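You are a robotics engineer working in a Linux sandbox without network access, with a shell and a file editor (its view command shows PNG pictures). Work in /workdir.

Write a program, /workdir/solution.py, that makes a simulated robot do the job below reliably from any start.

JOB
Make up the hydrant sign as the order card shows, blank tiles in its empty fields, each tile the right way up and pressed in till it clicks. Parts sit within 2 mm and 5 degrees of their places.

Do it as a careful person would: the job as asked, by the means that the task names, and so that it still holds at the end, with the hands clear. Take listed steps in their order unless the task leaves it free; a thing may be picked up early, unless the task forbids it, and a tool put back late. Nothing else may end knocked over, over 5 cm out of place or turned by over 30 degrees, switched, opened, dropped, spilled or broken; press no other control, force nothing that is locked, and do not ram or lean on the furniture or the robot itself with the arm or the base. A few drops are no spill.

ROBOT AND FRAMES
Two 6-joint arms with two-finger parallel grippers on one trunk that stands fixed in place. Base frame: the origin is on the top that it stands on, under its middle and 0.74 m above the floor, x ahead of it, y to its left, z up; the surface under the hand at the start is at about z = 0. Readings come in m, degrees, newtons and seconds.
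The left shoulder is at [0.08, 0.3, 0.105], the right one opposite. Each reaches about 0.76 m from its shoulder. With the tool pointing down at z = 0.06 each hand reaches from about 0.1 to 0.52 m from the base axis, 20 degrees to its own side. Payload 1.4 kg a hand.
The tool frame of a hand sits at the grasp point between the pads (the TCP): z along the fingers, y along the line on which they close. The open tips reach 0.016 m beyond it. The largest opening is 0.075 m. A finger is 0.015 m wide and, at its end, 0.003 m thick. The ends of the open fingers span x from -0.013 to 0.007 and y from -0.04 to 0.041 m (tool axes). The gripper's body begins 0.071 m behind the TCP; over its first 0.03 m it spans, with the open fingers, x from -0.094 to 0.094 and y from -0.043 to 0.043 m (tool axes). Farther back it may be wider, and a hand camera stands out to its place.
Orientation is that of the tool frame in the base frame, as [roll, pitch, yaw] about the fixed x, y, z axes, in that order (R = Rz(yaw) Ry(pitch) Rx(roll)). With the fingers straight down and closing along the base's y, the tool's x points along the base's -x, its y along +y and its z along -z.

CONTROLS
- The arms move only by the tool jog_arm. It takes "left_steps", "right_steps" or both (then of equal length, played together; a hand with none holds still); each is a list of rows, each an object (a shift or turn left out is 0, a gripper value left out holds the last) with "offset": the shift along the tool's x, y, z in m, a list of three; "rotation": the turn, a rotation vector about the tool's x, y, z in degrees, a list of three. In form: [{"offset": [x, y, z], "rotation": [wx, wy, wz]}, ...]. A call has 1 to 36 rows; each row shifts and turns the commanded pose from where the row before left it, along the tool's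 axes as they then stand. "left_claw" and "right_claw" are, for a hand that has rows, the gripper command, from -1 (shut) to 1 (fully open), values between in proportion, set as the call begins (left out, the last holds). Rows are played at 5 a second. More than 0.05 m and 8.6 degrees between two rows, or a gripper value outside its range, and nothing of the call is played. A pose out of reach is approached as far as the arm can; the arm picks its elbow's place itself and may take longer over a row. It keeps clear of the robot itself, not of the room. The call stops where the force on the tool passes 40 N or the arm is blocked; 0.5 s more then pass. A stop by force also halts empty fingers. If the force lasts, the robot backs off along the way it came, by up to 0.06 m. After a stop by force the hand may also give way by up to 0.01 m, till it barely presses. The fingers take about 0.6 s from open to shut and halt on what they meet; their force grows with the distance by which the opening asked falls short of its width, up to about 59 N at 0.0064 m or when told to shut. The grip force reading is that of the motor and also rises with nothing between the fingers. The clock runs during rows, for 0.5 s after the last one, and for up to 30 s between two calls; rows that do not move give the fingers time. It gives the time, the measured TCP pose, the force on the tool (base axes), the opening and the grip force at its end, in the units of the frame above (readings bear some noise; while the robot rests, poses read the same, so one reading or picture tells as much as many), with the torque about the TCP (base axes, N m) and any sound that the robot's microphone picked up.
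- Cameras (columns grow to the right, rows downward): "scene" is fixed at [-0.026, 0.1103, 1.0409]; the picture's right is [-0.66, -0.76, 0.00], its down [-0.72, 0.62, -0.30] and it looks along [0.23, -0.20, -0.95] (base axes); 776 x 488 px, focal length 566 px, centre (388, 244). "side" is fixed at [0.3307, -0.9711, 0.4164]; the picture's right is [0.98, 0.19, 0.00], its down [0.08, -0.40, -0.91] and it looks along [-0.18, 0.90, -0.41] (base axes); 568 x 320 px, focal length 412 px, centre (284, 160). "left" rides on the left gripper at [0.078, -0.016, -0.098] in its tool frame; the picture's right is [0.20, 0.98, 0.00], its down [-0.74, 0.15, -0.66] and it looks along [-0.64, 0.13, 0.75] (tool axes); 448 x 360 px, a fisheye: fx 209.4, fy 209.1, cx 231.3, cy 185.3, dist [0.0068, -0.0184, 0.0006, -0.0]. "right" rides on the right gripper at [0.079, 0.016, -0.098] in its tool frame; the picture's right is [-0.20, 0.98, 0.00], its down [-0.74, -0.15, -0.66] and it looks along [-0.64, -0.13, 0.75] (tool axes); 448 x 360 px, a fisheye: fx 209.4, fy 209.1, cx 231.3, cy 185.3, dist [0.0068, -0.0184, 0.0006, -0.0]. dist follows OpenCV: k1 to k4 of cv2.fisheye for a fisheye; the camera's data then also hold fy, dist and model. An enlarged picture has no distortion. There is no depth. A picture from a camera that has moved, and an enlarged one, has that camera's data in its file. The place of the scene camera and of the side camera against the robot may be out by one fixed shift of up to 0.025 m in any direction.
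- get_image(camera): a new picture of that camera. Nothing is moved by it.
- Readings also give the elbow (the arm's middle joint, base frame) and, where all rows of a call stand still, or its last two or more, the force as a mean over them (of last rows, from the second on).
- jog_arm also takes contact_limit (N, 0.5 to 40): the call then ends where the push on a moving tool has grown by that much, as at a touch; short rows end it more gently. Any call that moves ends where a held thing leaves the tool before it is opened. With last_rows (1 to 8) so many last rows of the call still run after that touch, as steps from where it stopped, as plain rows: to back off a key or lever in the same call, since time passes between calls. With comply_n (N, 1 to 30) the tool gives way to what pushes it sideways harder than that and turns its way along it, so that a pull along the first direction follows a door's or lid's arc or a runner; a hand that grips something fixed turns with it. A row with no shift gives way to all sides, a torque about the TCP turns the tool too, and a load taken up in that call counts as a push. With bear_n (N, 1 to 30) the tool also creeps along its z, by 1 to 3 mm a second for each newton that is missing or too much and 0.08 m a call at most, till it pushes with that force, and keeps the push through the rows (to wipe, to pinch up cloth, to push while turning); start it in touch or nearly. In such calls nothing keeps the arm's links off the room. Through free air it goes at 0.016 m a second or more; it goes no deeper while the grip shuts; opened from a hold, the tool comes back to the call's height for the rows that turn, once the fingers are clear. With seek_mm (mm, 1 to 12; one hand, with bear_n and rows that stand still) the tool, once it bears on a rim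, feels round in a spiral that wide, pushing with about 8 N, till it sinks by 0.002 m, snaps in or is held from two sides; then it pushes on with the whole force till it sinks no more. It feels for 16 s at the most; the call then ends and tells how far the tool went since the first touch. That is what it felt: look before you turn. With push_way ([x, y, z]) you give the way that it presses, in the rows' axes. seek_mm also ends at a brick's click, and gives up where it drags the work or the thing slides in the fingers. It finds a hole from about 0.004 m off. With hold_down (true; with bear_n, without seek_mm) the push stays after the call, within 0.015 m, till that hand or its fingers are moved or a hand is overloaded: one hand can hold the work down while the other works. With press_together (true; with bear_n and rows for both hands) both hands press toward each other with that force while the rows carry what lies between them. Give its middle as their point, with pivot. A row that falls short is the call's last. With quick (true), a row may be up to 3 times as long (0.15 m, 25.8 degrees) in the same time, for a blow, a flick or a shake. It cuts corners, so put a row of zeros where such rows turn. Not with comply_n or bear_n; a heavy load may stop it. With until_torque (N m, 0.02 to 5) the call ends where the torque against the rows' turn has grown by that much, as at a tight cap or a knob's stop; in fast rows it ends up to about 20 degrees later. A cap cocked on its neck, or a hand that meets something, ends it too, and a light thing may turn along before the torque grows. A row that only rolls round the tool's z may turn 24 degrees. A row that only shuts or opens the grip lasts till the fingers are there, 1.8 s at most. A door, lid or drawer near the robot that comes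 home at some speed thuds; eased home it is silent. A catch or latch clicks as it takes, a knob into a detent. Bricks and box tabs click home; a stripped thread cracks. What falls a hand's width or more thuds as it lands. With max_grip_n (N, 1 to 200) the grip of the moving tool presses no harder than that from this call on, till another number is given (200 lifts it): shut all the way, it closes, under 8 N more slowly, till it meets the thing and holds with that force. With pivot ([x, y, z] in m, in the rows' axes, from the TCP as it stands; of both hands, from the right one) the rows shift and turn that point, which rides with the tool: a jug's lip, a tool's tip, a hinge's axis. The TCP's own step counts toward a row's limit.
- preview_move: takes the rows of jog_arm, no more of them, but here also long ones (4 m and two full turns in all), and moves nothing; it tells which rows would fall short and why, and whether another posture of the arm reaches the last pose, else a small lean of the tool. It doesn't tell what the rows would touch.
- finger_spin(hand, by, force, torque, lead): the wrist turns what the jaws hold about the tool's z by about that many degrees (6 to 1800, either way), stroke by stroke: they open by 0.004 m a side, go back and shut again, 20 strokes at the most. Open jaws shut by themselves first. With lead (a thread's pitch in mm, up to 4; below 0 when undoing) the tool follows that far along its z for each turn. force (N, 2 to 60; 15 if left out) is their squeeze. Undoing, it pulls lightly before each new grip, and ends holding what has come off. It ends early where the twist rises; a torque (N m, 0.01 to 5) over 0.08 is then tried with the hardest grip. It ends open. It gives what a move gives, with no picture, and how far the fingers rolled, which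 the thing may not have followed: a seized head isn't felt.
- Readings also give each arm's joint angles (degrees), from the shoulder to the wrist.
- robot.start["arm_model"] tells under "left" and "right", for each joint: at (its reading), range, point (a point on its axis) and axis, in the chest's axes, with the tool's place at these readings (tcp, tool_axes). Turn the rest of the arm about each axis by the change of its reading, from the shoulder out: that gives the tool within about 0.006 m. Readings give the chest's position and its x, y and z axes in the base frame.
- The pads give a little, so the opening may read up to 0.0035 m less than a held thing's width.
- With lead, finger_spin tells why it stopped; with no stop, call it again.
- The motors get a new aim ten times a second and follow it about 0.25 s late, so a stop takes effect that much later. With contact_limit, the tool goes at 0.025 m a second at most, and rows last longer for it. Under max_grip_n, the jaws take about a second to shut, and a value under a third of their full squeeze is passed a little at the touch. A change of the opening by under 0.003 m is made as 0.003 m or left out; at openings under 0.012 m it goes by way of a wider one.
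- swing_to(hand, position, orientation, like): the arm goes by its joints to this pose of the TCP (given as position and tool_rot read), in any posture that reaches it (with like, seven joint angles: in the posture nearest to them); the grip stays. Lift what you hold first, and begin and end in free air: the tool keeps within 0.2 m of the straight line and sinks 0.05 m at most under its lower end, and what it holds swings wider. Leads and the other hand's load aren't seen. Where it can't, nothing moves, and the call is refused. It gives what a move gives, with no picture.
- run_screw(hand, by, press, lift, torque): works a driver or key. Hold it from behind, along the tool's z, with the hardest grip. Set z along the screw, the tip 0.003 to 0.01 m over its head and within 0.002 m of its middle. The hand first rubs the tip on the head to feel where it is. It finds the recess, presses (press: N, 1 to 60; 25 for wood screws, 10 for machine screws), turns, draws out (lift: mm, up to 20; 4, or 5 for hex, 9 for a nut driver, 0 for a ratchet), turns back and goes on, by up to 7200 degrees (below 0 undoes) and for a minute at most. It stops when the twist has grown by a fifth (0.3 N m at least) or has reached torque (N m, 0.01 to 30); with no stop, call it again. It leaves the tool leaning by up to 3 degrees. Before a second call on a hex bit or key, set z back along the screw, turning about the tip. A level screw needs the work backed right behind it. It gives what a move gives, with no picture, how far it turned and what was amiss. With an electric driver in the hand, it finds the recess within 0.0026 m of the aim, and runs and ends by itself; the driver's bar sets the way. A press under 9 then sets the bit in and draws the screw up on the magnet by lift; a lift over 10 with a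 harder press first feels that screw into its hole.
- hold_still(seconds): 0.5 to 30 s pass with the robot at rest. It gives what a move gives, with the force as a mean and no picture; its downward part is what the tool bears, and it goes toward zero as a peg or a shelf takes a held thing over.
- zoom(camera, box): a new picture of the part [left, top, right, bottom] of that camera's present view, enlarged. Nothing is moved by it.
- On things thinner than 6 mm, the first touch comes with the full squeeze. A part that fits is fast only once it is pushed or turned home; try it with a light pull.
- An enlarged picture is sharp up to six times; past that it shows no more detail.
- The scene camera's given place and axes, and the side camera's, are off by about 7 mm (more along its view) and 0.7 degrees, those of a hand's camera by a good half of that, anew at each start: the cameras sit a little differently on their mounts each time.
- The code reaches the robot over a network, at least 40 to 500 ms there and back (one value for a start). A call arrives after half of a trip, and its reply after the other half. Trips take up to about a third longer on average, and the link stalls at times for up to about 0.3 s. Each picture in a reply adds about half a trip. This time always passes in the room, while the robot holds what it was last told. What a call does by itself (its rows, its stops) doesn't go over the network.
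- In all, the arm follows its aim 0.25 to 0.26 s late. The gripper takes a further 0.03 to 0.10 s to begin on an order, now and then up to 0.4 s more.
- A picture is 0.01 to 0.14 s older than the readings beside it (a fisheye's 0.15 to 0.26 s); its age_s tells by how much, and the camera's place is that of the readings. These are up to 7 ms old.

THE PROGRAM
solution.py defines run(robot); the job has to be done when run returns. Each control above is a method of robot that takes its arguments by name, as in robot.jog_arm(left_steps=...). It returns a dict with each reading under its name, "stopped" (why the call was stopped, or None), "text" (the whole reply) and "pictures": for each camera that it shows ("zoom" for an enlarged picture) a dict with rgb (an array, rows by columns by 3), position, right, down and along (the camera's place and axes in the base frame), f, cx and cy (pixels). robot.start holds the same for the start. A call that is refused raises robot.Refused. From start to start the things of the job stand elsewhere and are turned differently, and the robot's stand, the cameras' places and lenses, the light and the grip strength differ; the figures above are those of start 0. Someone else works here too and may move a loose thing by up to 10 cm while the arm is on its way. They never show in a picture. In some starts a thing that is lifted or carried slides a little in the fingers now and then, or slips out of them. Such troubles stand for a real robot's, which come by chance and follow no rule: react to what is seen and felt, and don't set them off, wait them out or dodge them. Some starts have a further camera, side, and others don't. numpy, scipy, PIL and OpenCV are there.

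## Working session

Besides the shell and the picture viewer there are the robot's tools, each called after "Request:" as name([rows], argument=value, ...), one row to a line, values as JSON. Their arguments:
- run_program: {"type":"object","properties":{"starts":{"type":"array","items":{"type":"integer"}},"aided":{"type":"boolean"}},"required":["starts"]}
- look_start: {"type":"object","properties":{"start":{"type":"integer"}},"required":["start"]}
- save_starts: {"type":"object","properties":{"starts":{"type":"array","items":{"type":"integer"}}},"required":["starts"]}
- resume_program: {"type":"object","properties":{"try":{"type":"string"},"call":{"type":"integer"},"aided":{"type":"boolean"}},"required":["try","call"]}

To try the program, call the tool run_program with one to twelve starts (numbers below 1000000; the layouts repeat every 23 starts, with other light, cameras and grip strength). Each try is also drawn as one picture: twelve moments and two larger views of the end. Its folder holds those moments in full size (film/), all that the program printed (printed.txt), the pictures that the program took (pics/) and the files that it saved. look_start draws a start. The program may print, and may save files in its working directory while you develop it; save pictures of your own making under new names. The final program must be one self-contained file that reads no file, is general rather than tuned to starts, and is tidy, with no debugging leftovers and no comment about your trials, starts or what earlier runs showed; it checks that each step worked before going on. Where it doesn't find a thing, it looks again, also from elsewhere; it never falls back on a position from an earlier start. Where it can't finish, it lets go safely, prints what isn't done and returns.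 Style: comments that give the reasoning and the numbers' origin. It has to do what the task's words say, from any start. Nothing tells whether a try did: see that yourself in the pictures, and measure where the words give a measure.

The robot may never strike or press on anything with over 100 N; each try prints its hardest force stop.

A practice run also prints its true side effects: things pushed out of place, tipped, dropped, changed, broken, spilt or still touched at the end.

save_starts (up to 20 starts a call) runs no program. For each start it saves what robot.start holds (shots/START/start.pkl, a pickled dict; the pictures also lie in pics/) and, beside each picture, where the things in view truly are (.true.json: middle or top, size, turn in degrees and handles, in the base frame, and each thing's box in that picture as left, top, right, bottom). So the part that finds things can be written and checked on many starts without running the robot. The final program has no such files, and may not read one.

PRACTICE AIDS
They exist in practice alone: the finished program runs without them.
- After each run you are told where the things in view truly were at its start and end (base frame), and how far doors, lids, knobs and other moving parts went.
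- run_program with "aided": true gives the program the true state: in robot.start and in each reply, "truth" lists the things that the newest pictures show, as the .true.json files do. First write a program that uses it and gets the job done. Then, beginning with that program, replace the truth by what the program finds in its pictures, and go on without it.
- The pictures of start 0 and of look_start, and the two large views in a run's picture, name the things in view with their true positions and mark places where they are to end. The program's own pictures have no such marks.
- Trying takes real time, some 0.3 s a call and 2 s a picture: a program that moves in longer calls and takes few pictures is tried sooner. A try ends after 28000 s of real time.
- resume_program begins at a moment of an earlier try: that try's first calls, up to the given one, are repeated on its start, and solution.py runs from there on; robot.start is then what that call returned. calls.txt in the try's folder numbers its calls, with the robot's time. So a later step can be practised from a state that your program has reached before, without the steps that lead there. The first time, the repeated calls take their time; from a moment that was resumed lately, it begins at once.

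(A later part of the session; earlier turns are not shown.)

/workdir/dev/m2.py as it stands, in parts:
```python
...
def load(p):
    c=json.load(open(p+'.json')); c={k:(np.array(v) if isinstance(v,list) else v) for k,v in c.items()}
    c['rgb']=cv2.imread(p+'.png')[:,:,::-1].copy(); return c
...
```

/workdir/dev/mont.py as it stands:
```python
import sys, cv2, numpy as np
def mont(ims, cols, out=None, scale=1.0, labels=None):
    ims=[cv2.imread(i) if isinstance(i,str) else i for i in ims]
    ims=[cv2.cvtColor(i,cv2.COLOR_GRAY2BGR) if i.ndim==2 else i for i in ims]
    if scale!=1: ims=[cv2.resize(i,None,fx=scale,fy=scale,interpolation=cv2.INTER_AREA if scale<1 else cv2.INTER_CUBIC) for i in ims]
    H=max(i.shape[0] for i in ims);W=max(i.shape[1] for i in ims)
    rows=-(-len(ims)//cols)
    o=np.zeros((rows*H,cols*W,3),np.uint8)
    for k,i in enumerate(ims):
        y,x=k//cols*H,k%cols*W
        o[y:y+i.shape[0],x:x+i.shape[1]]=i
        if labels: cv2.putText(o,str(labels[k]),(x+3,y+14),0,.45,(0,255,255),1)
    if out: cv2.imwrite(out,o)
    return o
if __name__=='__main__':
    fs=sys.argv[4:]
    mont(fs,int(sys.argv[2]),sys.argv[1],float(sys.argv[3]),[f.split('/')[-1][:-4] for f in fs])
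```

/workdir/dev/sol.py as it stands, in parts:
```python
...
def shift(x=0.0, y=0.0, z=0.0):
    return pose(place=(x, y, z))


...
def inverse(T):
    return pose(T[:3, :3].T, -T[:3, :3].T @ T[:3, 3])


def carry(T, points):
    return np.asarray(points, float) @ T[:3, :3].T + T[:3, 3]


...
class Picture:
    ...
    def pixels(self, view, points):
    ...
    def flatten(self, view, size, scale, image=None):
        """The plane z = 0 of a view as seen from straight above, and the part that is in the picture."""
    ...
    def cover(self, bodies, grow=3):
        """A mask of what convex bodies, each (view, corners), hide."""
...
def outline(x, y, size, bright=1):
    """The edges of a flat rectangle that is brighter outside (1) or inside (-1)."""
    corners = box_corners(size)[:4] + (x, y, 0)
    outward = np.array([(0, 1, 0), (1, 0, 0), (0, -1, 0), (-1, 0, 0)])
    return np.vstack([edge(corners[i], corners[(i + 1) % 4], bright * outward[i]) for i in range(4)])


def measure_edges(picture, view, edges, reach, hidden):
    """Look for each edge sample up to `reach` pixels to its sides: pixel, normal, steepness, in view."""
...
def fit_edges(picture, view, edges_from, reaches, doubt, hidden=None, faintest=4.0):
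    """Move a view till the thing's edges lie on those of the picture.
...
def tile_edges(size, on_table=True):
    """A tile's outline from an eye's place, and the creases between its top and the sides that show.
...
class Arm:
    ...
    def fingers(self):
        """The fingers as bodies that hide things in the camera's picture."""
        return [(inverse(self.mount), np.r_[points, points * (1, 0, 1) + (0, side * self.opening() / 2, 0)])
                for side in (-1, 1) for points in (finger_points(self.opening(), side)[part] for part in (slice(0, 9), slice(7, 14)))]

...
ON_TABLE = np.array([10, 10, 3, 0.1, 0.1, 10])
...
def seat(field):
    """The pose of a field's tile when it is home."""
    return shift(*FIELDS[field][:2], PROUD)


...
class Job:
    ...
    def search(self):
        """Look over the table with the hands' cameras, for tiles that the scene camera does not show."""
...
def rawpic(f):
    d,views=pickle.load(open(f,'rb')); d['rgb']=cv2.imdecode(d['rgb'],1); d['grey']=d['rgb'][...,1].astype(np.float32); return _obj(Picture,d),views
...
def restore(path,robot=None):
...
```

```bash
cd /workdir; python3 dev/rep.py runs/019_start{0,1} | awk '/refused/{r++; if(r>2) next} {print}' | cut -c1-230; grep -c refused runs/019_start{0,1}/out.txt
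```

```text
== runs/019_start0
[69 86s] loose 17 [[(9, 0), (9, 180), (10, 0), (10, 180), (1
69 r25 g180 (2, 180) n1 z-9.4 |h1 0.3 -0.0 1.9 0.4 0.2 t1.0
95 r25 g0 (0, 0)
101 r25 g180 (0, 180) n1 z-10.8 |h1 -0.6 0.2 0.1 -0.1 0.9 t1.0
126 r50 g180 (4, 180) n1 z-11.4 |h1 -0.5 0.3 -0.2 -0.1 0.4 t1.0
150 r25 g0 (3, 0) n1 z-11.8 |h1 -0.9 0.2 -0.0 -0.0 -0.2 t1.1
174 r25 g0 (1, 0) n1 z-10.9 |h1 0.3 0.1 1.0 0.0 0.4 t1.1
200 r12 g180 (7, 180) n1 z-11.4 |h1 -0.9 0.0 0.0 0.3 0.3 t1.3
224 r25 g180 (8, 180) n1 z-12.1 |h1 -1.2 0.2 -0.3 0.4 -0.5 t1.3
249 r12 g180 (11, 0) refused
250 r25 g0 (-199,-13)->(-209,-6) [0.0 0.0 15.0]
270 r25 g0 (6, 0) n3 z-11.8 |h1 -0.5 0.3 -0.5 0.1 0.7 t1.4
299 r12 g270 (101,-200)->(-26,-204) [-0.0 -0.0 -90.0] refused
312 r12 g270 (101,-200)->(-26,-204) [0.0 0.0 -62.0] !312 no clear way for the right arm
325 l12 g180 (-431,32)->(-229,-27) [0.0 0.0 180.0] n1 z-11.7
343 l12 g0 (101,-200)->(-26,-204) [0.0 22.0 0.0] !351 the left arm was stopped short of its aim
364 l25 g0 (-342,-32)->(-248,-127) [0.0 0.0 0.0] n1 z-9.4
382 l12 g90 (101,-200)->(-26,-204) [-14.4 18.8 74.0] !398 the left arm was stopped short of its aim
411 l12 g90 (101,-200)->(-26,-204) [-11.9 19.8 61.2] !424 the left arm was stopped short of its aim
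437 l12 g90 (101,-200)->(-26,-204) [-9.6 20.6 49.4] !450 the left arm was stopped short of its aim
463 r25 g180 (5, 180) n7 z-11.6 |h1 -0.4 0.2 -0.3 0.1 1.2 t1.3
500 r12 g180 (15, 180) n1 z-11.6 |h1 -0.8 0.1 -0.2 0.4 0.7 t1.1
524 r25 g270 (-180,83)->(-190,14) [17.3 17.3 -88.8]
540 r25 g0 (16, 0) n3 z-11.2 |h1 -1.1 0.4 -0.1 0.1 -0.2 t0.9
569 r25 g0 (-282,-68)->(-248,-107) [0.0 22.0 0.0]
585 r25 g0 (14, 0) n1 z-12.6 |h1 -0.2 0.4 -0.2 -0.1 0.6 t0.9
609 r25 g0 (13, 0) n1 z-10.7 |h1 -0.5 0.3 0.4 0.6 0.9 t1.1
634 r12 g270 (101,-200)->(-26,-204) [0.0 0.0 -62.0] !634 no clear way for the right arm
647 r12 g270 (101,-200)->(-26,-204) [0.0 0.0 -62.0] !648 no clear way for the right arm
661 r12 g270 (101,-200)->(-26,-204) [0.0 0.0 -62.0] !662 no clear way for the right arm
[666 1001s] FILLED 13
[666 1001s] real 840.01 cpu 56.63
== runs/019_start1
[76 103s] loose 18 [[(14, 180)], [(11, 0), (11, 180)], [(2, 
78 r25 g0 (1, 0) n1 z-10.6 |h1 0.8 0.9 2.3 0.3 -0.6 t2.3 !108 a tile does not snap in
120 r50 g180 (4, 180) n1 z-11.7 |h1 7.1 22.6 4.1 4.0 -0.8 |h1 -0.4 -0.2 -0.0 0.3 0.4 t1.4
151 r12 g0 (7, 0) n1 z-11.8 |h2 -0.8 -0.0 -0.3 0.1 0.5 t1.5
179 r25 g180 (1, 0) n9 z-11.3 |h1 10.7 40.7 4.6 8.3 -1.0 |h4 -1.7 -15.2 10.1 -2.2 1.6 !223 a tile has shifted in the fingers
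243 r25 g180 (1, 0) n3 z-10.8 |h1 13.7 40.0 5.0 8.0 -1.8 |h3 -3.0 -12.2 10.9 -1.6 1.7 |h1 14.9 28.6 2.8 5.3 -2.4 |h3 8.3 -15.0 2.9 -2.5 -1.0 !285 a tile does not go into its recess
305 r25 g180 (1, 0) n1 z-10.1 |h1 1.9 -1.5 2.3 -0.8 0.1 |h2 1.3 -0.3 1.3 -0.1 0.3 t1.5
338 r25 g0 (8, 180) n1 z-9.8 |h1 -0.4 0.3 1.7 0.1 -1.1 t1.5
362 r25 g180 (0, 0) n1 z-12.1 |h1 1.4 0.4 -0.8 -0.3 -0.4 t1.4
388 r25 g180 (6, 180) n3 z-11.3 |h1 7.0 24.7 12.9 5.5 -1.4 |h1 7.6 -14.2 12.0 -2.6 -0.9 |h2 4.9 25.1 11.7 5.5 -0.8 |h1 12.0 -26.9 9.3 -5.5 -1.9 !423 a tile does not go into its recess
442 r12 g0 (15, 0) n1 z-9.8 |h1 -0.5 0.2 1.7 -0.3 0.1 t1.6
467 r25 g180 (14, 180) n3 z-11.9 |h1 -0.4 0.5 -0.1 -0.5 0.7 t1.5
495 r25 g0 (16, 0) n1 z-10.1 |h1 -1.8 0.5 1.7 -0.5 -0.2 |h1 -1.6 -0.4 1.4 -0.1 -0.3 |h1 -1.5 0.3 1.5 -0.3 -0.0 |h1 -1.6 -0.4 1.5 0.2 0.1 !523 a tile does not go into its recess
542 r25 g0 (16, 0) n1 z-12.2 |h1 -1.5 0.5 1.6 -0.6 -0.1 t1.6
568 r25 g0 (13, 0) n3 z-11.2 |h1 1.4 10.1 2.8 1.8 -0.2 |h1 -0.5 -0.2 0.3 -0.3 1.0 t1.5
600 r25 g180 (6, 180) n1 z-12.0 |h1 12.3 20.6 12.2 4.4 -2.1 |h1 26.4 -14.4 8.2 -2.6 -5.3 |h1 10.1 20.8 11.3 4.8 -2.0 |h1 24.8 -26.8 7.3 -5.9 -5.0 !628 a tile does not go into its recess
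647 r25 g180 (6, 180) n1 z-11.2 |h1 2.3 19.8 8.8 3.9 0.5 |h1 17.3 -15.5 9.5 -2.9 -3.2 |h2 12.2 15.6 9.7 3.1 -2.4 |h1 0.8 -14.8 9.1 -3.0 0.7 !678 a tile does not go into its recess
697 r25 g180 (6, 180) n3 z-11.9 |h1 2.2 25.2 9.4 5.2 0.2 |h1 2.2 -11.9 8.8 -2.3 0.2 |h1 7.9 22.7 8.2 4.3 -0.9 |h1 1.9 -13.1 8.6 -2.7 0.1 !730 a tile does not go into its recess
[734 1320s] FILLED 9
[734 1320s] real 1168.06 cpu 57.95
runs/019_start0/out.txt:14
runs/019_start1/out.txt:1
```

```bash
cd /workdir && python3 - <<'E'
import pickle
L=pickle.load(open('runs/019_start1/log.pkl','rb'))
for n,name,a,r in L:
    ex={k:v for k,v in r.items() if ('reach' in k or 'stopped in' in k)}
    if ex: print(n,name,str(ex)[:230])
for n,name,a,r in L:
    if n in (130,131,132,133,134,135,136,403,404,405,406,407): print(n,name,r.get('right_joint angles'),r.get('right_wrist_force'),r.get('right_width'))
E
grep -E "^\[(13[0-9]|40[3-7]) " runs/019_start1/out.txt | grep -E "locate|hover|flat|held" | cut -c1-150;  python3 dev/mont.py view/a.png 3 1.1 $(ls runs/019_start1/o013[3-6]_{locate,held}.jpg runs/019_start1/o040[3-7]_{locate,held}.jpg 2>/dev/null)
```

```text
79 preview_move {'every row is in reach': ''}
106 jog_arm {'stopped in row 3 (right hand)': 'the force on the tool passed its limit at 42 N (the readings are from after the stop); the commanded pose is now the measured one'}
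122 preview_move {'every row is in reach': ''}
152 preview_move {'every row is in reach': ''}
180 preview_move {'every row is in reach': ''}
224 preview_move {'every row is in reach': ''}
245 preview_move {'every row is in reach': ''}
286 preview_move {'every row is in reach': ''}
307 preview_move {'every row is in reach': ''}
339 preview_move {'every row is in reach': ''}
363 preview_move {'every row is in reach': ''}
389 preview_move {'every row is in reach': ''}
424 preview_move {'every row is in reach': ''}
444 preview_move {'every row is in reach': ''}
468 preview_move {'every row is in reach': ''}
496 preview_move {'every row is in reach': ''}
524 preview_move {'every row is in reach': ''}
544 preview_move {'every row is in reach': ''}
569 preview_move {'every row is in reach': ''}
601 preview_move {'every row is in reach': ''}
629 preview_move {'every row is in reach': ''}
649 preview_move {'every row is in reach': ''}
679 preview_move {'every row is in reach': ''}
699 preview_move {'every row is in reach': ''}
130 jog_arm [-35.4, 47.7, 0.0, 54.2, 80.0, 88.7, 46.5] [0.4, 1.0, -0.4] 0.023
131 zoom None None None
132 jog_arm [0.5, 15.5, 0.0, 103.2, 67.0, 87.1, -56.7] [1.6, 0.6, 0.0] 0.023
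133 jog_arm [8.1, 17.9, 0.0, 99.4, 68.8, 86.7, -80.9] [-1.4, 0.3, -1.2] 0.023
134 swing_to [8.1, 17.9, 0.0, 99.3, 69.1, 86.7, -81.0] [-1.0, 0.4, 0.5] 0.023
135 jog_arm [7.6, 19.3, 0.0, 101.2, 66.5, 86.6, -81.7] [-1.0, 0.2, -0.2] 0.023
136 zoom None None None
403 zoom None None None
404 jog_arm [33.2, 13.6, 0.0, 104.4, 65.0, 84.1, -55.8] [1.1, 0.5, 0.2] 0.037
405 swing_to [33.1, 13.6, 0.0, 104.7, 64.7, 84.1, -55.9] [1.5, 1.3, -0.5] 0.037
406 jog_arm [32.7, 13.6, 0.0, 107.1, 61.5, 83.6, -56.5] [-0.8, -0.3, -0.3] 0.037
407 zoom None None None
[131 214s] held 1.0 23.0 [  -0.88    0.34  -11.71   -1.86    0.13 -179.69] moved [ 0.71 -0.34 -0.03 -0.09 -1.35  0.3 ]
[136 229s] locate 0.98 0 [ 1.15  0.58 -0.5  -0.18  0.17  0.23] F [-0.28 -0.68  0.29]
[136 229s] held 1.0 23.0 [  -0.97    0.32  -11.68   -1.66    0.13 -179.71] moved [ 0.09  0.02  0.02 -0.    0.13 -0.02]
[136 229s] hover [ 0.45  0.2  -2.78 -0.35  0.09  0.14]
[138 234s] locate 0.98 0 [-0.93 -0.07 -0.16  0.03  0.07  0.03] F [0.29 1.5  5.2 ]
[138 234s] flat 4 [ 7.08 22.55  4.13  4.02 -0.75 -0.12]
[403 719s] held 0.93 37.0 [   0.56    0.13  -11.29   -2.18    0.24 -179.79] moved [ 0.15 -0.13 -0.51 -0.16 -1.53  0.2 ]
[407 725s] locate 1.0 0 [ 0.26 -0.63 -0.75 -0.1  -0.38  0.13] F [-0.18  0.01  0.29]
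[407 725s] held 0.83 37.0 [   0.52    0.15  -11.28   -2.11    0.28 -179.75] moved [ 0.04 -0.02  0.01 -0.03  0.05  0.04]
[407 725s] hover [-0.37  0.99  0.82  0.   -0.28 -0.01]
```

View /workdir/view/a.png

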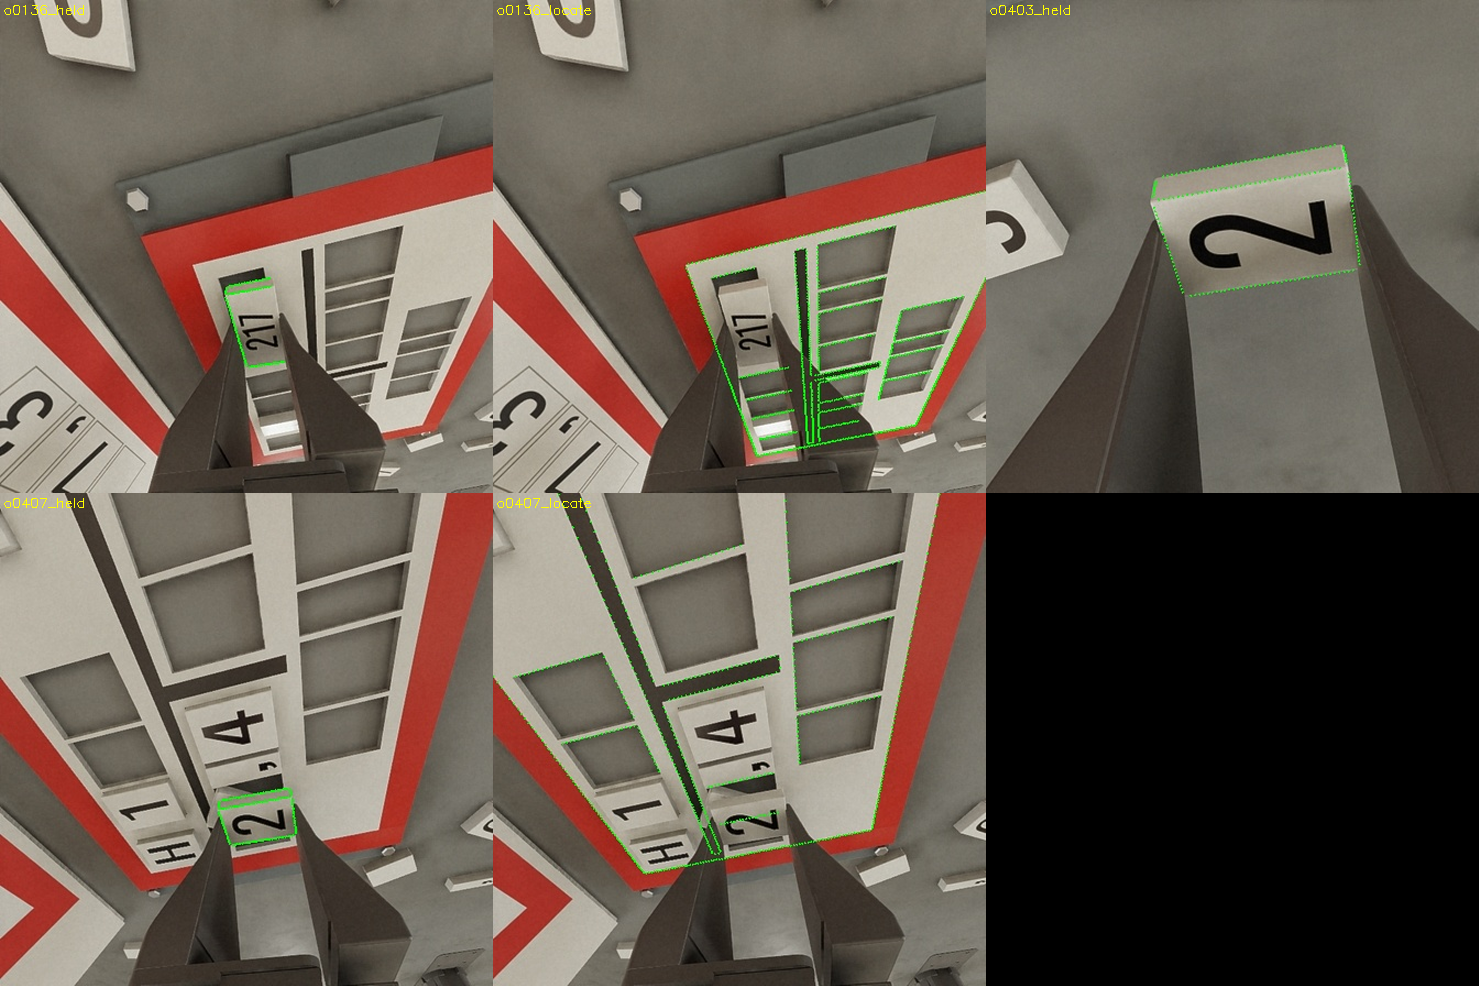

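```bash
cd /workdir && grep -E "^\[(8[3-9]|9[0-9]|10[0-8]) " runs/019_start1/out.txt | grep -vE "creep" | cut -c1-150; cat > dev/crop.py <<'E'
from sol import *
import sys
from mont import mont
# crop.py out cols scale x0 y0 x1 y1 files(r*.pkl)
x0,y0,x1,y1=map(int,sys.argv[4:8]); fs=sys.argv[8:]
mont([rawpic(f)[0].rgb[y0:y1,x0:x1,::-1].copy() for f in fs],int(sys.argv[2]),sys.argv[1],float(sys.argv[3]),[f.split('/')[-1][:-4] for f in fs])
E
python3 dev/crop.py view/a.png 3 3 150 230 320 370 $(ls runs/019_start1/r009[0-9]_locate.pkl runs/019_start1/r010[0-9]_locate.pkl)
```

```text
[83 128s] seen 1.0 [-2.55  0.59  1.5  -0.    0.04 -0.56] 0.05 rise 0.07
[85 132s] near 0.0 0.79 place [314.21 -11.41  -6.22  -0.09   0.03 127.36] off [ 0.7   0.56 -0.9   0.05  0.05 -0.19]
[88 136s] held 0.92 37.0 [ -0.85   0.21 -10.55   0.02   1.73   0.  ] moved [-0.16  0.21 -0.55  0.02  1.78  0.  ]
[93 151s] locate 1.0 0 [-1.37  0.21 -1.09  0.05 -0.23 -0.17] F [-0.21  0.27  0.43]
[93 151s] held 1.0 37.0 [ -0.93   0.23 -10.47   0.02   1.89   0.01] moved [-0.09  0.02  0.08 -0.    0.17  0.  ]
[93 151s] hover [ 1.14  0.57 -1.1  -0.1  -0.21 -0.27]
[95 156s] locate 1.0 0 [ 0.74 -1.48 -0.74  0.17 -0.12  0.25] F [-1.99 -1.51  6.6 ]
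[95 156s] flat 1 [ 0.8   0.92  2.31  0.29 -0.56  0.33]
[100 164s] locate 1.0 0 [ 0.18 -0.71 -0.71  0.06 -0.39  0.18] F [-1.6  -0.11  5.7 ]
[100 164s] touch [-2.81 -1.12  2.28]
[101 166s] press 12 [-1.9   0.69 14.7 ]
[102 167s] press 20 [-2.   -0.61 22.2 ]
[103 169s] press 26 [-0.9 -1.2 27.5]
[104 170s] press 32 [-1.69 -1.51 30.3 ]
[105 172s] press 38 [-3.1  -0.31 36.2 ]
[106 173s]    * jog_arm {'stopped': 'stopped in row 3 (right hand): the force on the tool passed its limit at 42 N (the readings are from after the st
[107 174s]    * swing_to {'stops so far': '1, the hardest at 42 N'}
[108 176s]    * jog_arm {'stops so far': '1, the hardest at 42 N'}
[108 176s] TROUBLE a tile does not snap in
[108 176s] checkpoint trouble
```

View /workdir/view/a.png

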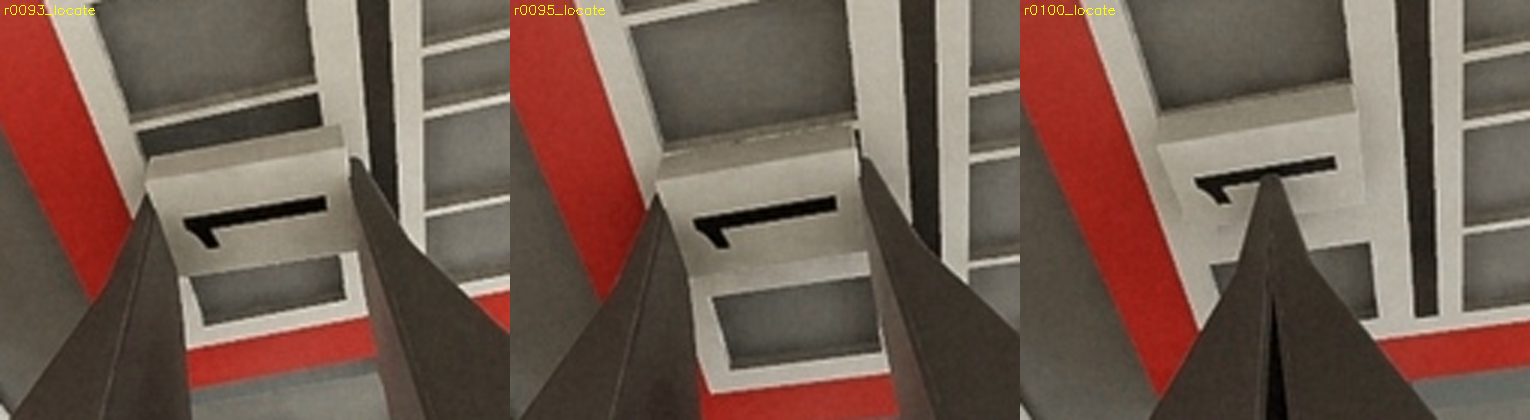

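```bash
cd /workdir && cat > dev/est.py <<'E'
import sol
from sol import *
import re,glob,sys
def collect(dirs):
    data=[]
    for d in dirs:
        job,_=restore(glob.glob(d+'/c*prep.pkl')[0])
        for l in open(d+'/out.txt'):
            if not l.startswith('['): continue
            n=int(l[1:].split()[0])
            if 'PLAN' in l: m=re.search(r'PLAN (\w+) \(([\d.]+), ([\d.]+)',l); arm=job.arms[m[1]=='right']; size=(float(m[2]),float(m[3])); held=None; flats=0
            elif ' near ' in l: near=n
            elif ' held ' in l and held is None: held=n
            elif ' flat ' in l: flat=n; field=int(l.split()[3]); flats+=1
            elif 'checkpoint set' in l:
                v=rawpic(f'{d}/r{flat:04d}_locate.pkl')[1][0]
                truth=carry(v,seat(field)[:3,3]+(0,0,1.1))
                data.append(dict(d=d,arm=arm,size=size,near=rawpic(f'{d}/r{near:04d}_near.pkl'),held=rawpic(f'{d}/r{held:04d}_held.pkl'),truth=truth,flats=flats,n=near))
    return data
def err(x,v):
    e=x['arm'].mount[:3,:3]@(v[:3,3]-x['truth']); s=np.array([-.53,.85]); return e[[0,2]]@s, e[[0,2]]@(s[::-1]*(1,-1))
if __name__=='__main__':
  data=collect(sys.argv[1:])
  for x in data:
    print(x['d'][-6:],x['n'],x['size'][0],x['flats'],'near %.1f %.1f'%err(x,x['near'][1][0]),'held %.1f %.1f'%err(x,x['held'][1][0]))
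E
python3 dev/est.py runs/019_start{0,1} | paste - - | column -t
```

```text
bash: column: command not found
```

```bash
cd /workdir && python3 dev/est.py runs/019_start{0,1} | paste - - 
```

```text
start0 77 25.0 1 near -0.3 0.2 held -0.9 -0.2	start0 108 25.0 1 near 0.5 0.1 held 1.2 0.1
start0 133 50.0 1 near 1.7 0.5 held 1.4 0.3	start0 157 25.0 1 near 1.0 -0.2 held 1.4 -0.2
start0 182 25.0 1 near 0.3 0.6 held -0.1 0.4	start0 207 12.0 1 near 0.8 -0.0 held 1.4 -0.1
start0 231 25.0 1 near 1.5 -0.0 held 1.8 -0.4	start0 281 25.0 1 near 1.3 0.4 held 1.6 0.4
start0 483 25.0 1 near 0.2 0.4 held 1.4 0.4	start0 507 12.0 1 near 1.1 0.7 held 1.5 0.1
start0 551 25.0 1 near 0.7 0.6 held 1.5 -0.3	start0 592 25.0 1 near 0.2 0.6 held 1.2 0.5
start0 616 25.0 1 near 0.4 0.2 held 0.9 -0.0	start1 128 50.0 2 near 0.7 0.8 held 1.1 0.3
start1 159 12.0 1 near 0.8 0.0 held 1.7 0.1	start1 313 25.0 2 near 0.4 -0.8 held 0.5 -1.3
start1 345 25.0 1 near -0.5 0.5 held -0.7 -0.0	start1 369 25.0 1 near 1.4 0.6 held 2.3 -0.2
start1 450 12.0 1 near -0.4 -0.6 held -0.3 -0.7	start1 478 25.0 1 near 0.7 0.3 held 1.3 0.3
start1 550 25.0 1 near -0.4 -1.2 held 0.3 -1.5	start1 579 25.0 2 near 0.8 0.6 held 0.9 -0.0
```

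```bash
cd /workdir && cat > dev/est2.py <<'E'
from est import *
data=[x for x in collect(sys.argv[1:]) if (x['arm'].mount@x['held'][1][0])[2,3]>11.15]
print(len(data))
for r,ds in ((0.25,0),(0.5,0),(.75,0),(1,0),(.25,-.2),(.25,-.4),(.5,-.2),(0,-.4)):
    sol.ROUNDING=r; out=[]
    for x in data:
        arm=x['arm']; size=tuple(np.add(x['size'],ds)); row=[]
        for key,op in (('near',11),('held',-1)):
            pic,(view,)=x[key]; arm.reply[arm.name+'_width']=(x['size'][1]+op)/1000; hid=pic.cover(arm.fingers(),4 if key=='near' else 7)
            v,ag=fit_edges(pic,view,tile_edges(size),(4,3,2),ON_TABLE if key=='near' else np.array([3,1,3,.3,1,.3]),hid)
            e=tile_edges(size)(inverse(v)[:3,3]); f,nr,st,vis=measure_edges(pic,v,e,2.5,hid)
            m=((pic.pixels(v,e[:,:3])-f)*nr).sum(1)[(st>4)]
            row+=[*err(x,v),ag,np.mean(np.abs(m))]
        out.append(row)
    out=np.array(out); print(r,ds,'mean',out.mean(0),'sd',out.std(0)[[0,1,4,5]],'narrow',out[[x['size'][0]==12 for x in data]].mean(0)[[0,4]],'num',out[[x['size'][0]==50 for x in data]].mean(0)[[0,4]])
E
python3 dev/est2.py runs/019_start{0,1}
```

```text
14
0.25 0 mean [ 0.85  0.25  0.87  0.38  1.78 -0.05  0.92  0.19] sd [0.55 0.49 0.53 0.5 ] narrow [0.91 1.66] num [1.27 2.17]
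0.5 0 mean [0.31 0.25 0.86 0.35 0.49 0.01 0.95 0.16] sd [0.52 0.49 0.7  0.49] narrow [ 0.27 -0.14] num [0.7  1.48]
0.75 0 mean [-0.21  0.3   0.85  0.4  -0.56  0.06  0.96  0.11] sd [0.55 0.49 0.98 0.49] narrow [-0.09 -1.97] num [0.13 0.78]
1 0 mean [-0.58  0.37  0.82  0.46 -1.52  0.1   0.96  0.11] sd [0.66 0.5  1.35 0.49] narrow [-0.24 -3.78] num [-0.44  0.09]
0.25 -0.2 mean [0.09 0.29 0.83 0.41 0.89 0.03 0.92 0.2 ] sd [0.59 0.49 0.67 0.5 ] narrow [-0.    0.23] num [0.77 1.75]
0.25 -0.4 mean [-0.67  0.33  0.8   0.45  0.01  0.1   0.92  0.2 ] sd [0.65 0.48 0.9  0.49] narrow [-0.97 -1.22] num [0.28 1.3 ]
0.5 -0.2 mean [-0.46  0.31  0.82  0.4  -0.39  0.08  0.95  0.16] sd [0.57 0.49 0.93 0.49] narrow [-0.62 -1.58] num [0.18 1.06]
0 -0.4 mean [-0.16  0.35  0.76  0.49  1.36  0.05  0.92  0.1 ] sd [0.72 0.49 0.66 0.5 ] narrow [-0.23  0.58] num [0.87 1.98]
```

```bash
cd /workdir && python3 - <<'E'
import pickle
L=pickle.load(open('runs/019_start0/log.pkl','rb'))
for n,name,a,r in L:
    ex={k:v for k,v in r.items() if (('reach' in k or 'short' in k) and 'every' not in k or 'stopped in' in k)}
    if ex and (n>340 or n<303): print(n,name,str(ex)[-150:],r.get('left_joint angles'))
E
grep -E "^\[(34[3-9]|35[01]|38[2-9]|39[0-8]) " runs/019_start0/out.txt | grep -E "near|seen|creep" | cut -c1-230; grep -E "PLAN.*\(12.0, 38.0\) \[ 10" runs/019_start0/out.txt | cut -c1-14,70-120 | head -14
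```

```text
250 preview_move 11, 12, 13, 14, 15 (row 11: the arm would meet the robot's body; short by 0.019 m and 0.0 degrees; no clear posture reaches the last pose from here)"} None
300 preview_move ': "row 15, 16, 17 (row 15: the arm would meet the robot's body; short by 0.004 m and 0.0 degrees; no clear posture reaches the last pose from here)"} None
301 preview_move ': "row 26, 27, 28 (row 26: the arm would meet the robot's body; short by 0.009 m and 0.0 degrees; no clear posture reaches the last pose from here)"} None
302 preview_move m and 0.0 degrees; no clear posture reaches the last pose from here; it does with the tool turned by [-27.0, 13.0, 0.0] degrees about the base axes)"} None
350 jog_arm {'left hand out of reach, approached as far as the arm can': "row 12 (row 12: the arm would meet the robot's body; short by 0.003 m and 0.0 degrees)"} [77.9, 55.0, 0.0, 40.6, 73.8, 78.5, -38.7]
397 jog_arm {'left hand out of reach, approached as far as the arm can': "row 7 (row 7: the arm would meet the robot's body; short by 0.003 m and 0.0 degrees)"} [81.8, 55.6, 0.0, 42.9, 69.4, 107.8, 36.0]
423 jog_arm {'left hand out of reach, approached as far as the arm can': "row 7 (row 7: the arm would meet the robot's body; short by 0.003 m and 0.0 degrees)"} [81.0, 53.0, 0.0, 48.1, 65.9, 103.7, 22.8]
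449 jog_arm {'left hand out of reach, approached as far as the arm can': "row 5 (row 5: the arm would meet the robot's body; short by 0.004 m and 0.0 degrees)"} [80.5, 51.4, 0.0, 51.1, 64.4, 99.4, 10.5]
[343 523s] creep [ 37.39  24.54  99.54  62.18  90.33 -11.24] move [ 0.   -0.85 -1.64  2.49  0.   -0.  ] used [ 0.   -0.54 -0.48  0.36  0.   -0.  ] lag [ 0.05 -0.79 -0.27  0.09  0.03  0.04] miss [ 0.36  0.16  0.43  0.08  0.31 -0.01
[349 529s] seen 0.78 [-5.45 -1.89  3.12 -0.    0.02 -0.25] 0.0 rise 0.0
[382 584s] creep [ 46.55   7.32 122.2   56.57  90.44  -2.24] move [-0.   -1.12 -1.71  2.83 -0.   -0.  ] used [-0.   -0.64 -0.4   0.25 -0.   -0.  ] lag [-0.   -0.8  -0.38  0.38  0.09  0.1 ] miss [-0.45 -0.2   0.66  0.09  0.    0.1 
[388 592s] seen 0.86 [-2.26 -1.05  2.7  -0.02  0.   -0.  ] 0.0 rise 0.0
[389 595s] creep [ 81.73  58.53  31.51  80.83 104.77  35.58] move [  0.41  -1.48  11.86 -10.08   0.09   0.51] used [ 0.3  -0.7   0.43 -0.39  0.18  0.3 ] lag [ 0.84  1.44  0.42  0.99 -1.59  0.63] miss [-19.75   2.65 -14.5    0.53  
[390 595s] near 0.0 1.0 place [ 102.32 -202.21   -4.06   -0.01   -0.03  154.75] off [ -0.31 -16.74  20.26  -3.35   1.77   0.85]
[391 598s] creep [ 81.6   54.9   43.38  69.36 106.63  35.76] move [ 0.74  1.98 -2.11  3.65 -1.75  0.39] used [ 0.3   0.41 -0.39  0.3  -0.18  0.43] lag [ 1.    0.93  0.51  1.46 -2.11  0.39] miss [-17.32   3.69  -4.55  -0.21  -3.15 
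[392 598s] near 10.0 1.0 place [ 101.92 -202.33   -3.71   -0.01   -0.04  154.71] off [  0.19 -16.37  20.37  -2.93   1.05   1.37]
[393 601s] creep [ 81.64  56.36  40.37  71.85 106.82  36.19] move [ 0.71 -0.02  4.12 -1.53 -1.94 -0.08] used [ 0.48  0.    0.43  0.13 -0.29 -0.  ] lag [ 1.15  1.41  1.26  1.3  -2.46  0.04] miss [-21.26   3.33 -11.35   0.11  -3.93 
[394 601s] near 0.0 1.0 place [ 101.68 -202.51   -4.23   -0.     -0.04  154.67] off [ -0.37 -17.38  18.96  -3.6    1.6    1.29]
[395 603s] creep [ 81.68  54.93  43.67  69.15 107.05  36.08] move [ 0.68  1.6  -1.7   3.5  -2.18  0.02] used [ 0.59  0.62 -0.03  0.54 -0.35  0.  ] lag [ 1.22  1.21  0.35  2.37 -2.83 -0.08] miss [-18.05   3.75  -2.83  -0.48  -3.66 
[396 603s] near 10.0 1.0 place [ 101.43 -202.24   -4.21   -0.     -0.04  154.63] off [  0.15 -17.39  19.26  -3.46   0.98   1.44]
[249 397s] PLA -0.    154.89] 180 [  0.   0. 180.] (11, 0)
[299 471s] PLA -0.    154.89] 270 [ -0.  -0. -90.] [ -26.3 -203.5
[300 471s] PLA -0.    154.89] 90 [-17.26  17.26  88.79] [ -26.3 -
[301 471s] PLA -0.    154.89] 90 [ 0.  0. 90.] [ -26.3 -203.5   -
[302 471s] PLA -0.    154.89] 90 [  0.   0. 105.] [ -26.3 -203.5 
[303 471s] PLA -0.    154.89] 270 [  0.   0. -75.] [ -26.3 -203.5
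[304 471s] PLA -0.    154.89] 180 [-34.35   0.   176.69] [ -26.3 
[305 471s] PLA -0.    154.89] 180 [ 34.35  -0.   176.69] [ -26.3 
[306 471s] PLA -0.    154.89] 90 [-20.13  15.44 103.54] [ -26.3 -
[307 471s] PLA -0.    154.89] 270 [  -0.   -0. -105.] [ -26.3 -20
[308 471s] PLA -0.    154.89] 90 [-14.39  18.75  74.02] [ -26.3 -
[309 471s] PLA -0.    154.89] 90 [ 0.  0. 75.] [ -26.3 -203.5   -
[310 471s] PLA -0.    154.89] 270 [  20.13   15.44 -103.54] [ -26
[311 471s] PLA -0.    154.89] 90 [  0.   0. 118.] [ -26.3 -203.5 
```

```bash
cd /workdir && cat > dev/flat.py <<'E'
from sol import *
import sys,glob
from mont import mont
d=sys.argv[1]; job,_=restore(glob.glob(d+'/c*prep.pkl')[0]); ims=[];lab=[]
for f in sorted(glob.glob(d+'/r*_survey.pkl')):
    p,_=rawpic(f); im,ins=p.flatten(job.scene_view@shift(z=7),(260,200),2,p.rgb[...,::-1].copy())
    if ins.mean()>.9: ims.append(im); lab.append(f[-16:-11])
mont(ims[:6],3,'view/a.png',1,lab)
E
python3 dev/flat.py runs/019_start1
```

```text
(no output)
```

View /workdir/view/a.png

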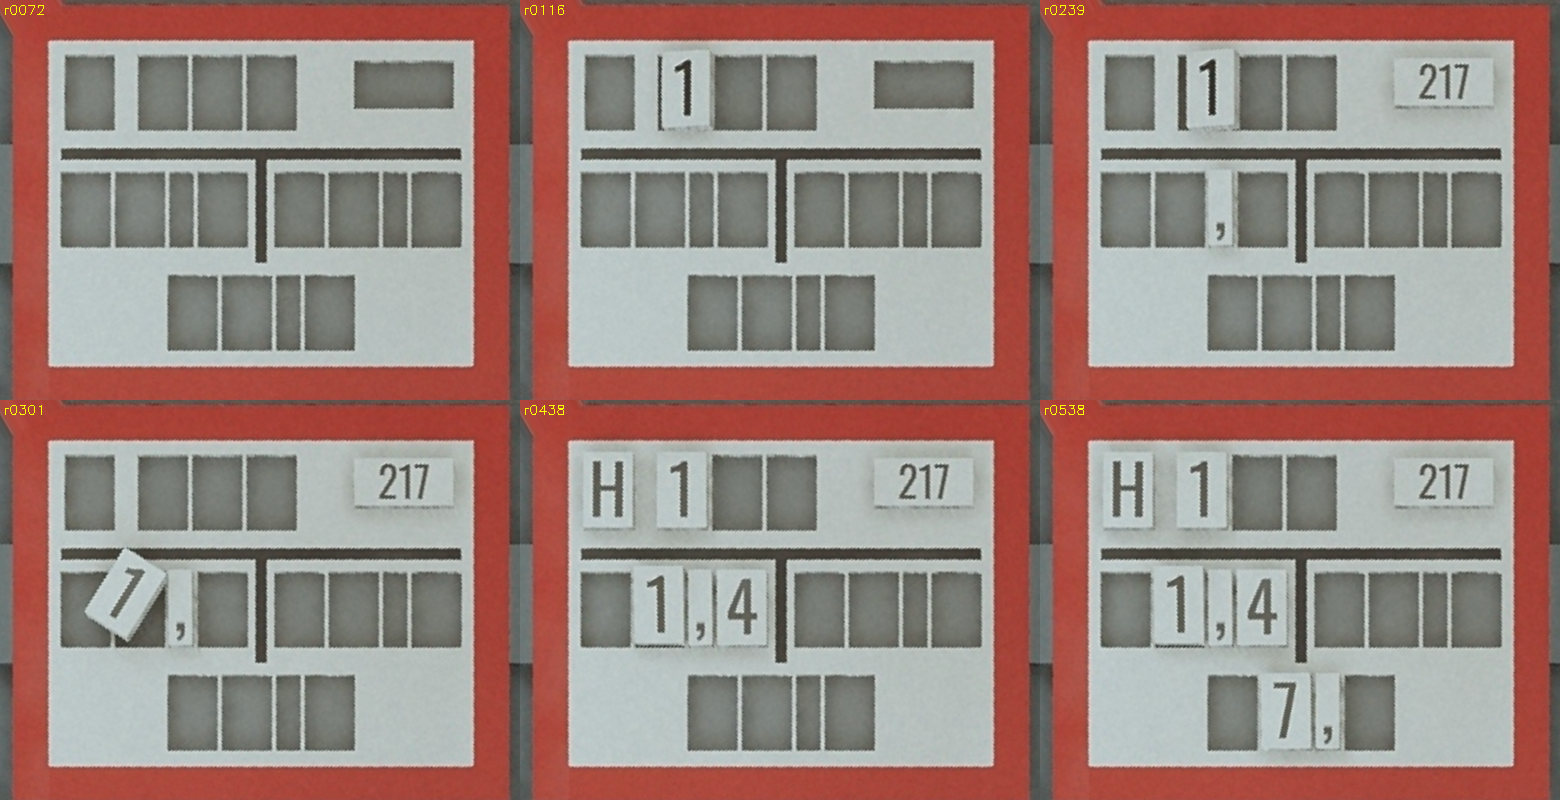

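```bash
cd /workdir && python3 - <<'E'
import json,glob
seen={}
for f in glob.glob('shots/*/pics/*.true.json'):
    for t in json.load(open(f))['things']:
        if 'tile' not in t['name']: seen.setdefault(t['name'],t)
for k,t in seen.items(): print(t)
E
cat > dev/hold.py <<'E'
from sol import *
import sys,glob
from mont import mont
ims=[]
for f in sorted(glob.glob('runs/019_start0/r*_cal.pkl'))[6:]+['runs/019_start1/r0136_locate.pkl']:
    p,(v,)=rawpic(f); im=cv2.resize(p.rgb[...,::-1],None,fx=1.5,fy=1.5,interpolation=cv2.INTER_CUBIC)
    for size,z,c in (((290,220),-10.3,(0,255,0)),((250,200),0,(0,255,255)),((280,60),-1,(255,0,255))):
        e=outline(0,0,size)[::2,:3]+(0,0,z)
        for u in p.pixels(v,e): cv2.circle(im,tuple(np.round((u+.5)*1.5-.5).astype(int).clip(-9999,9999).tolist()),1,c,-1)
    ims.append(im)
print(len(ims)); mont([ims[i] for i in (0,2,4,-1)],2,'view/a.png',1)
E
python3 dev/hold.py
```

```text
5
```

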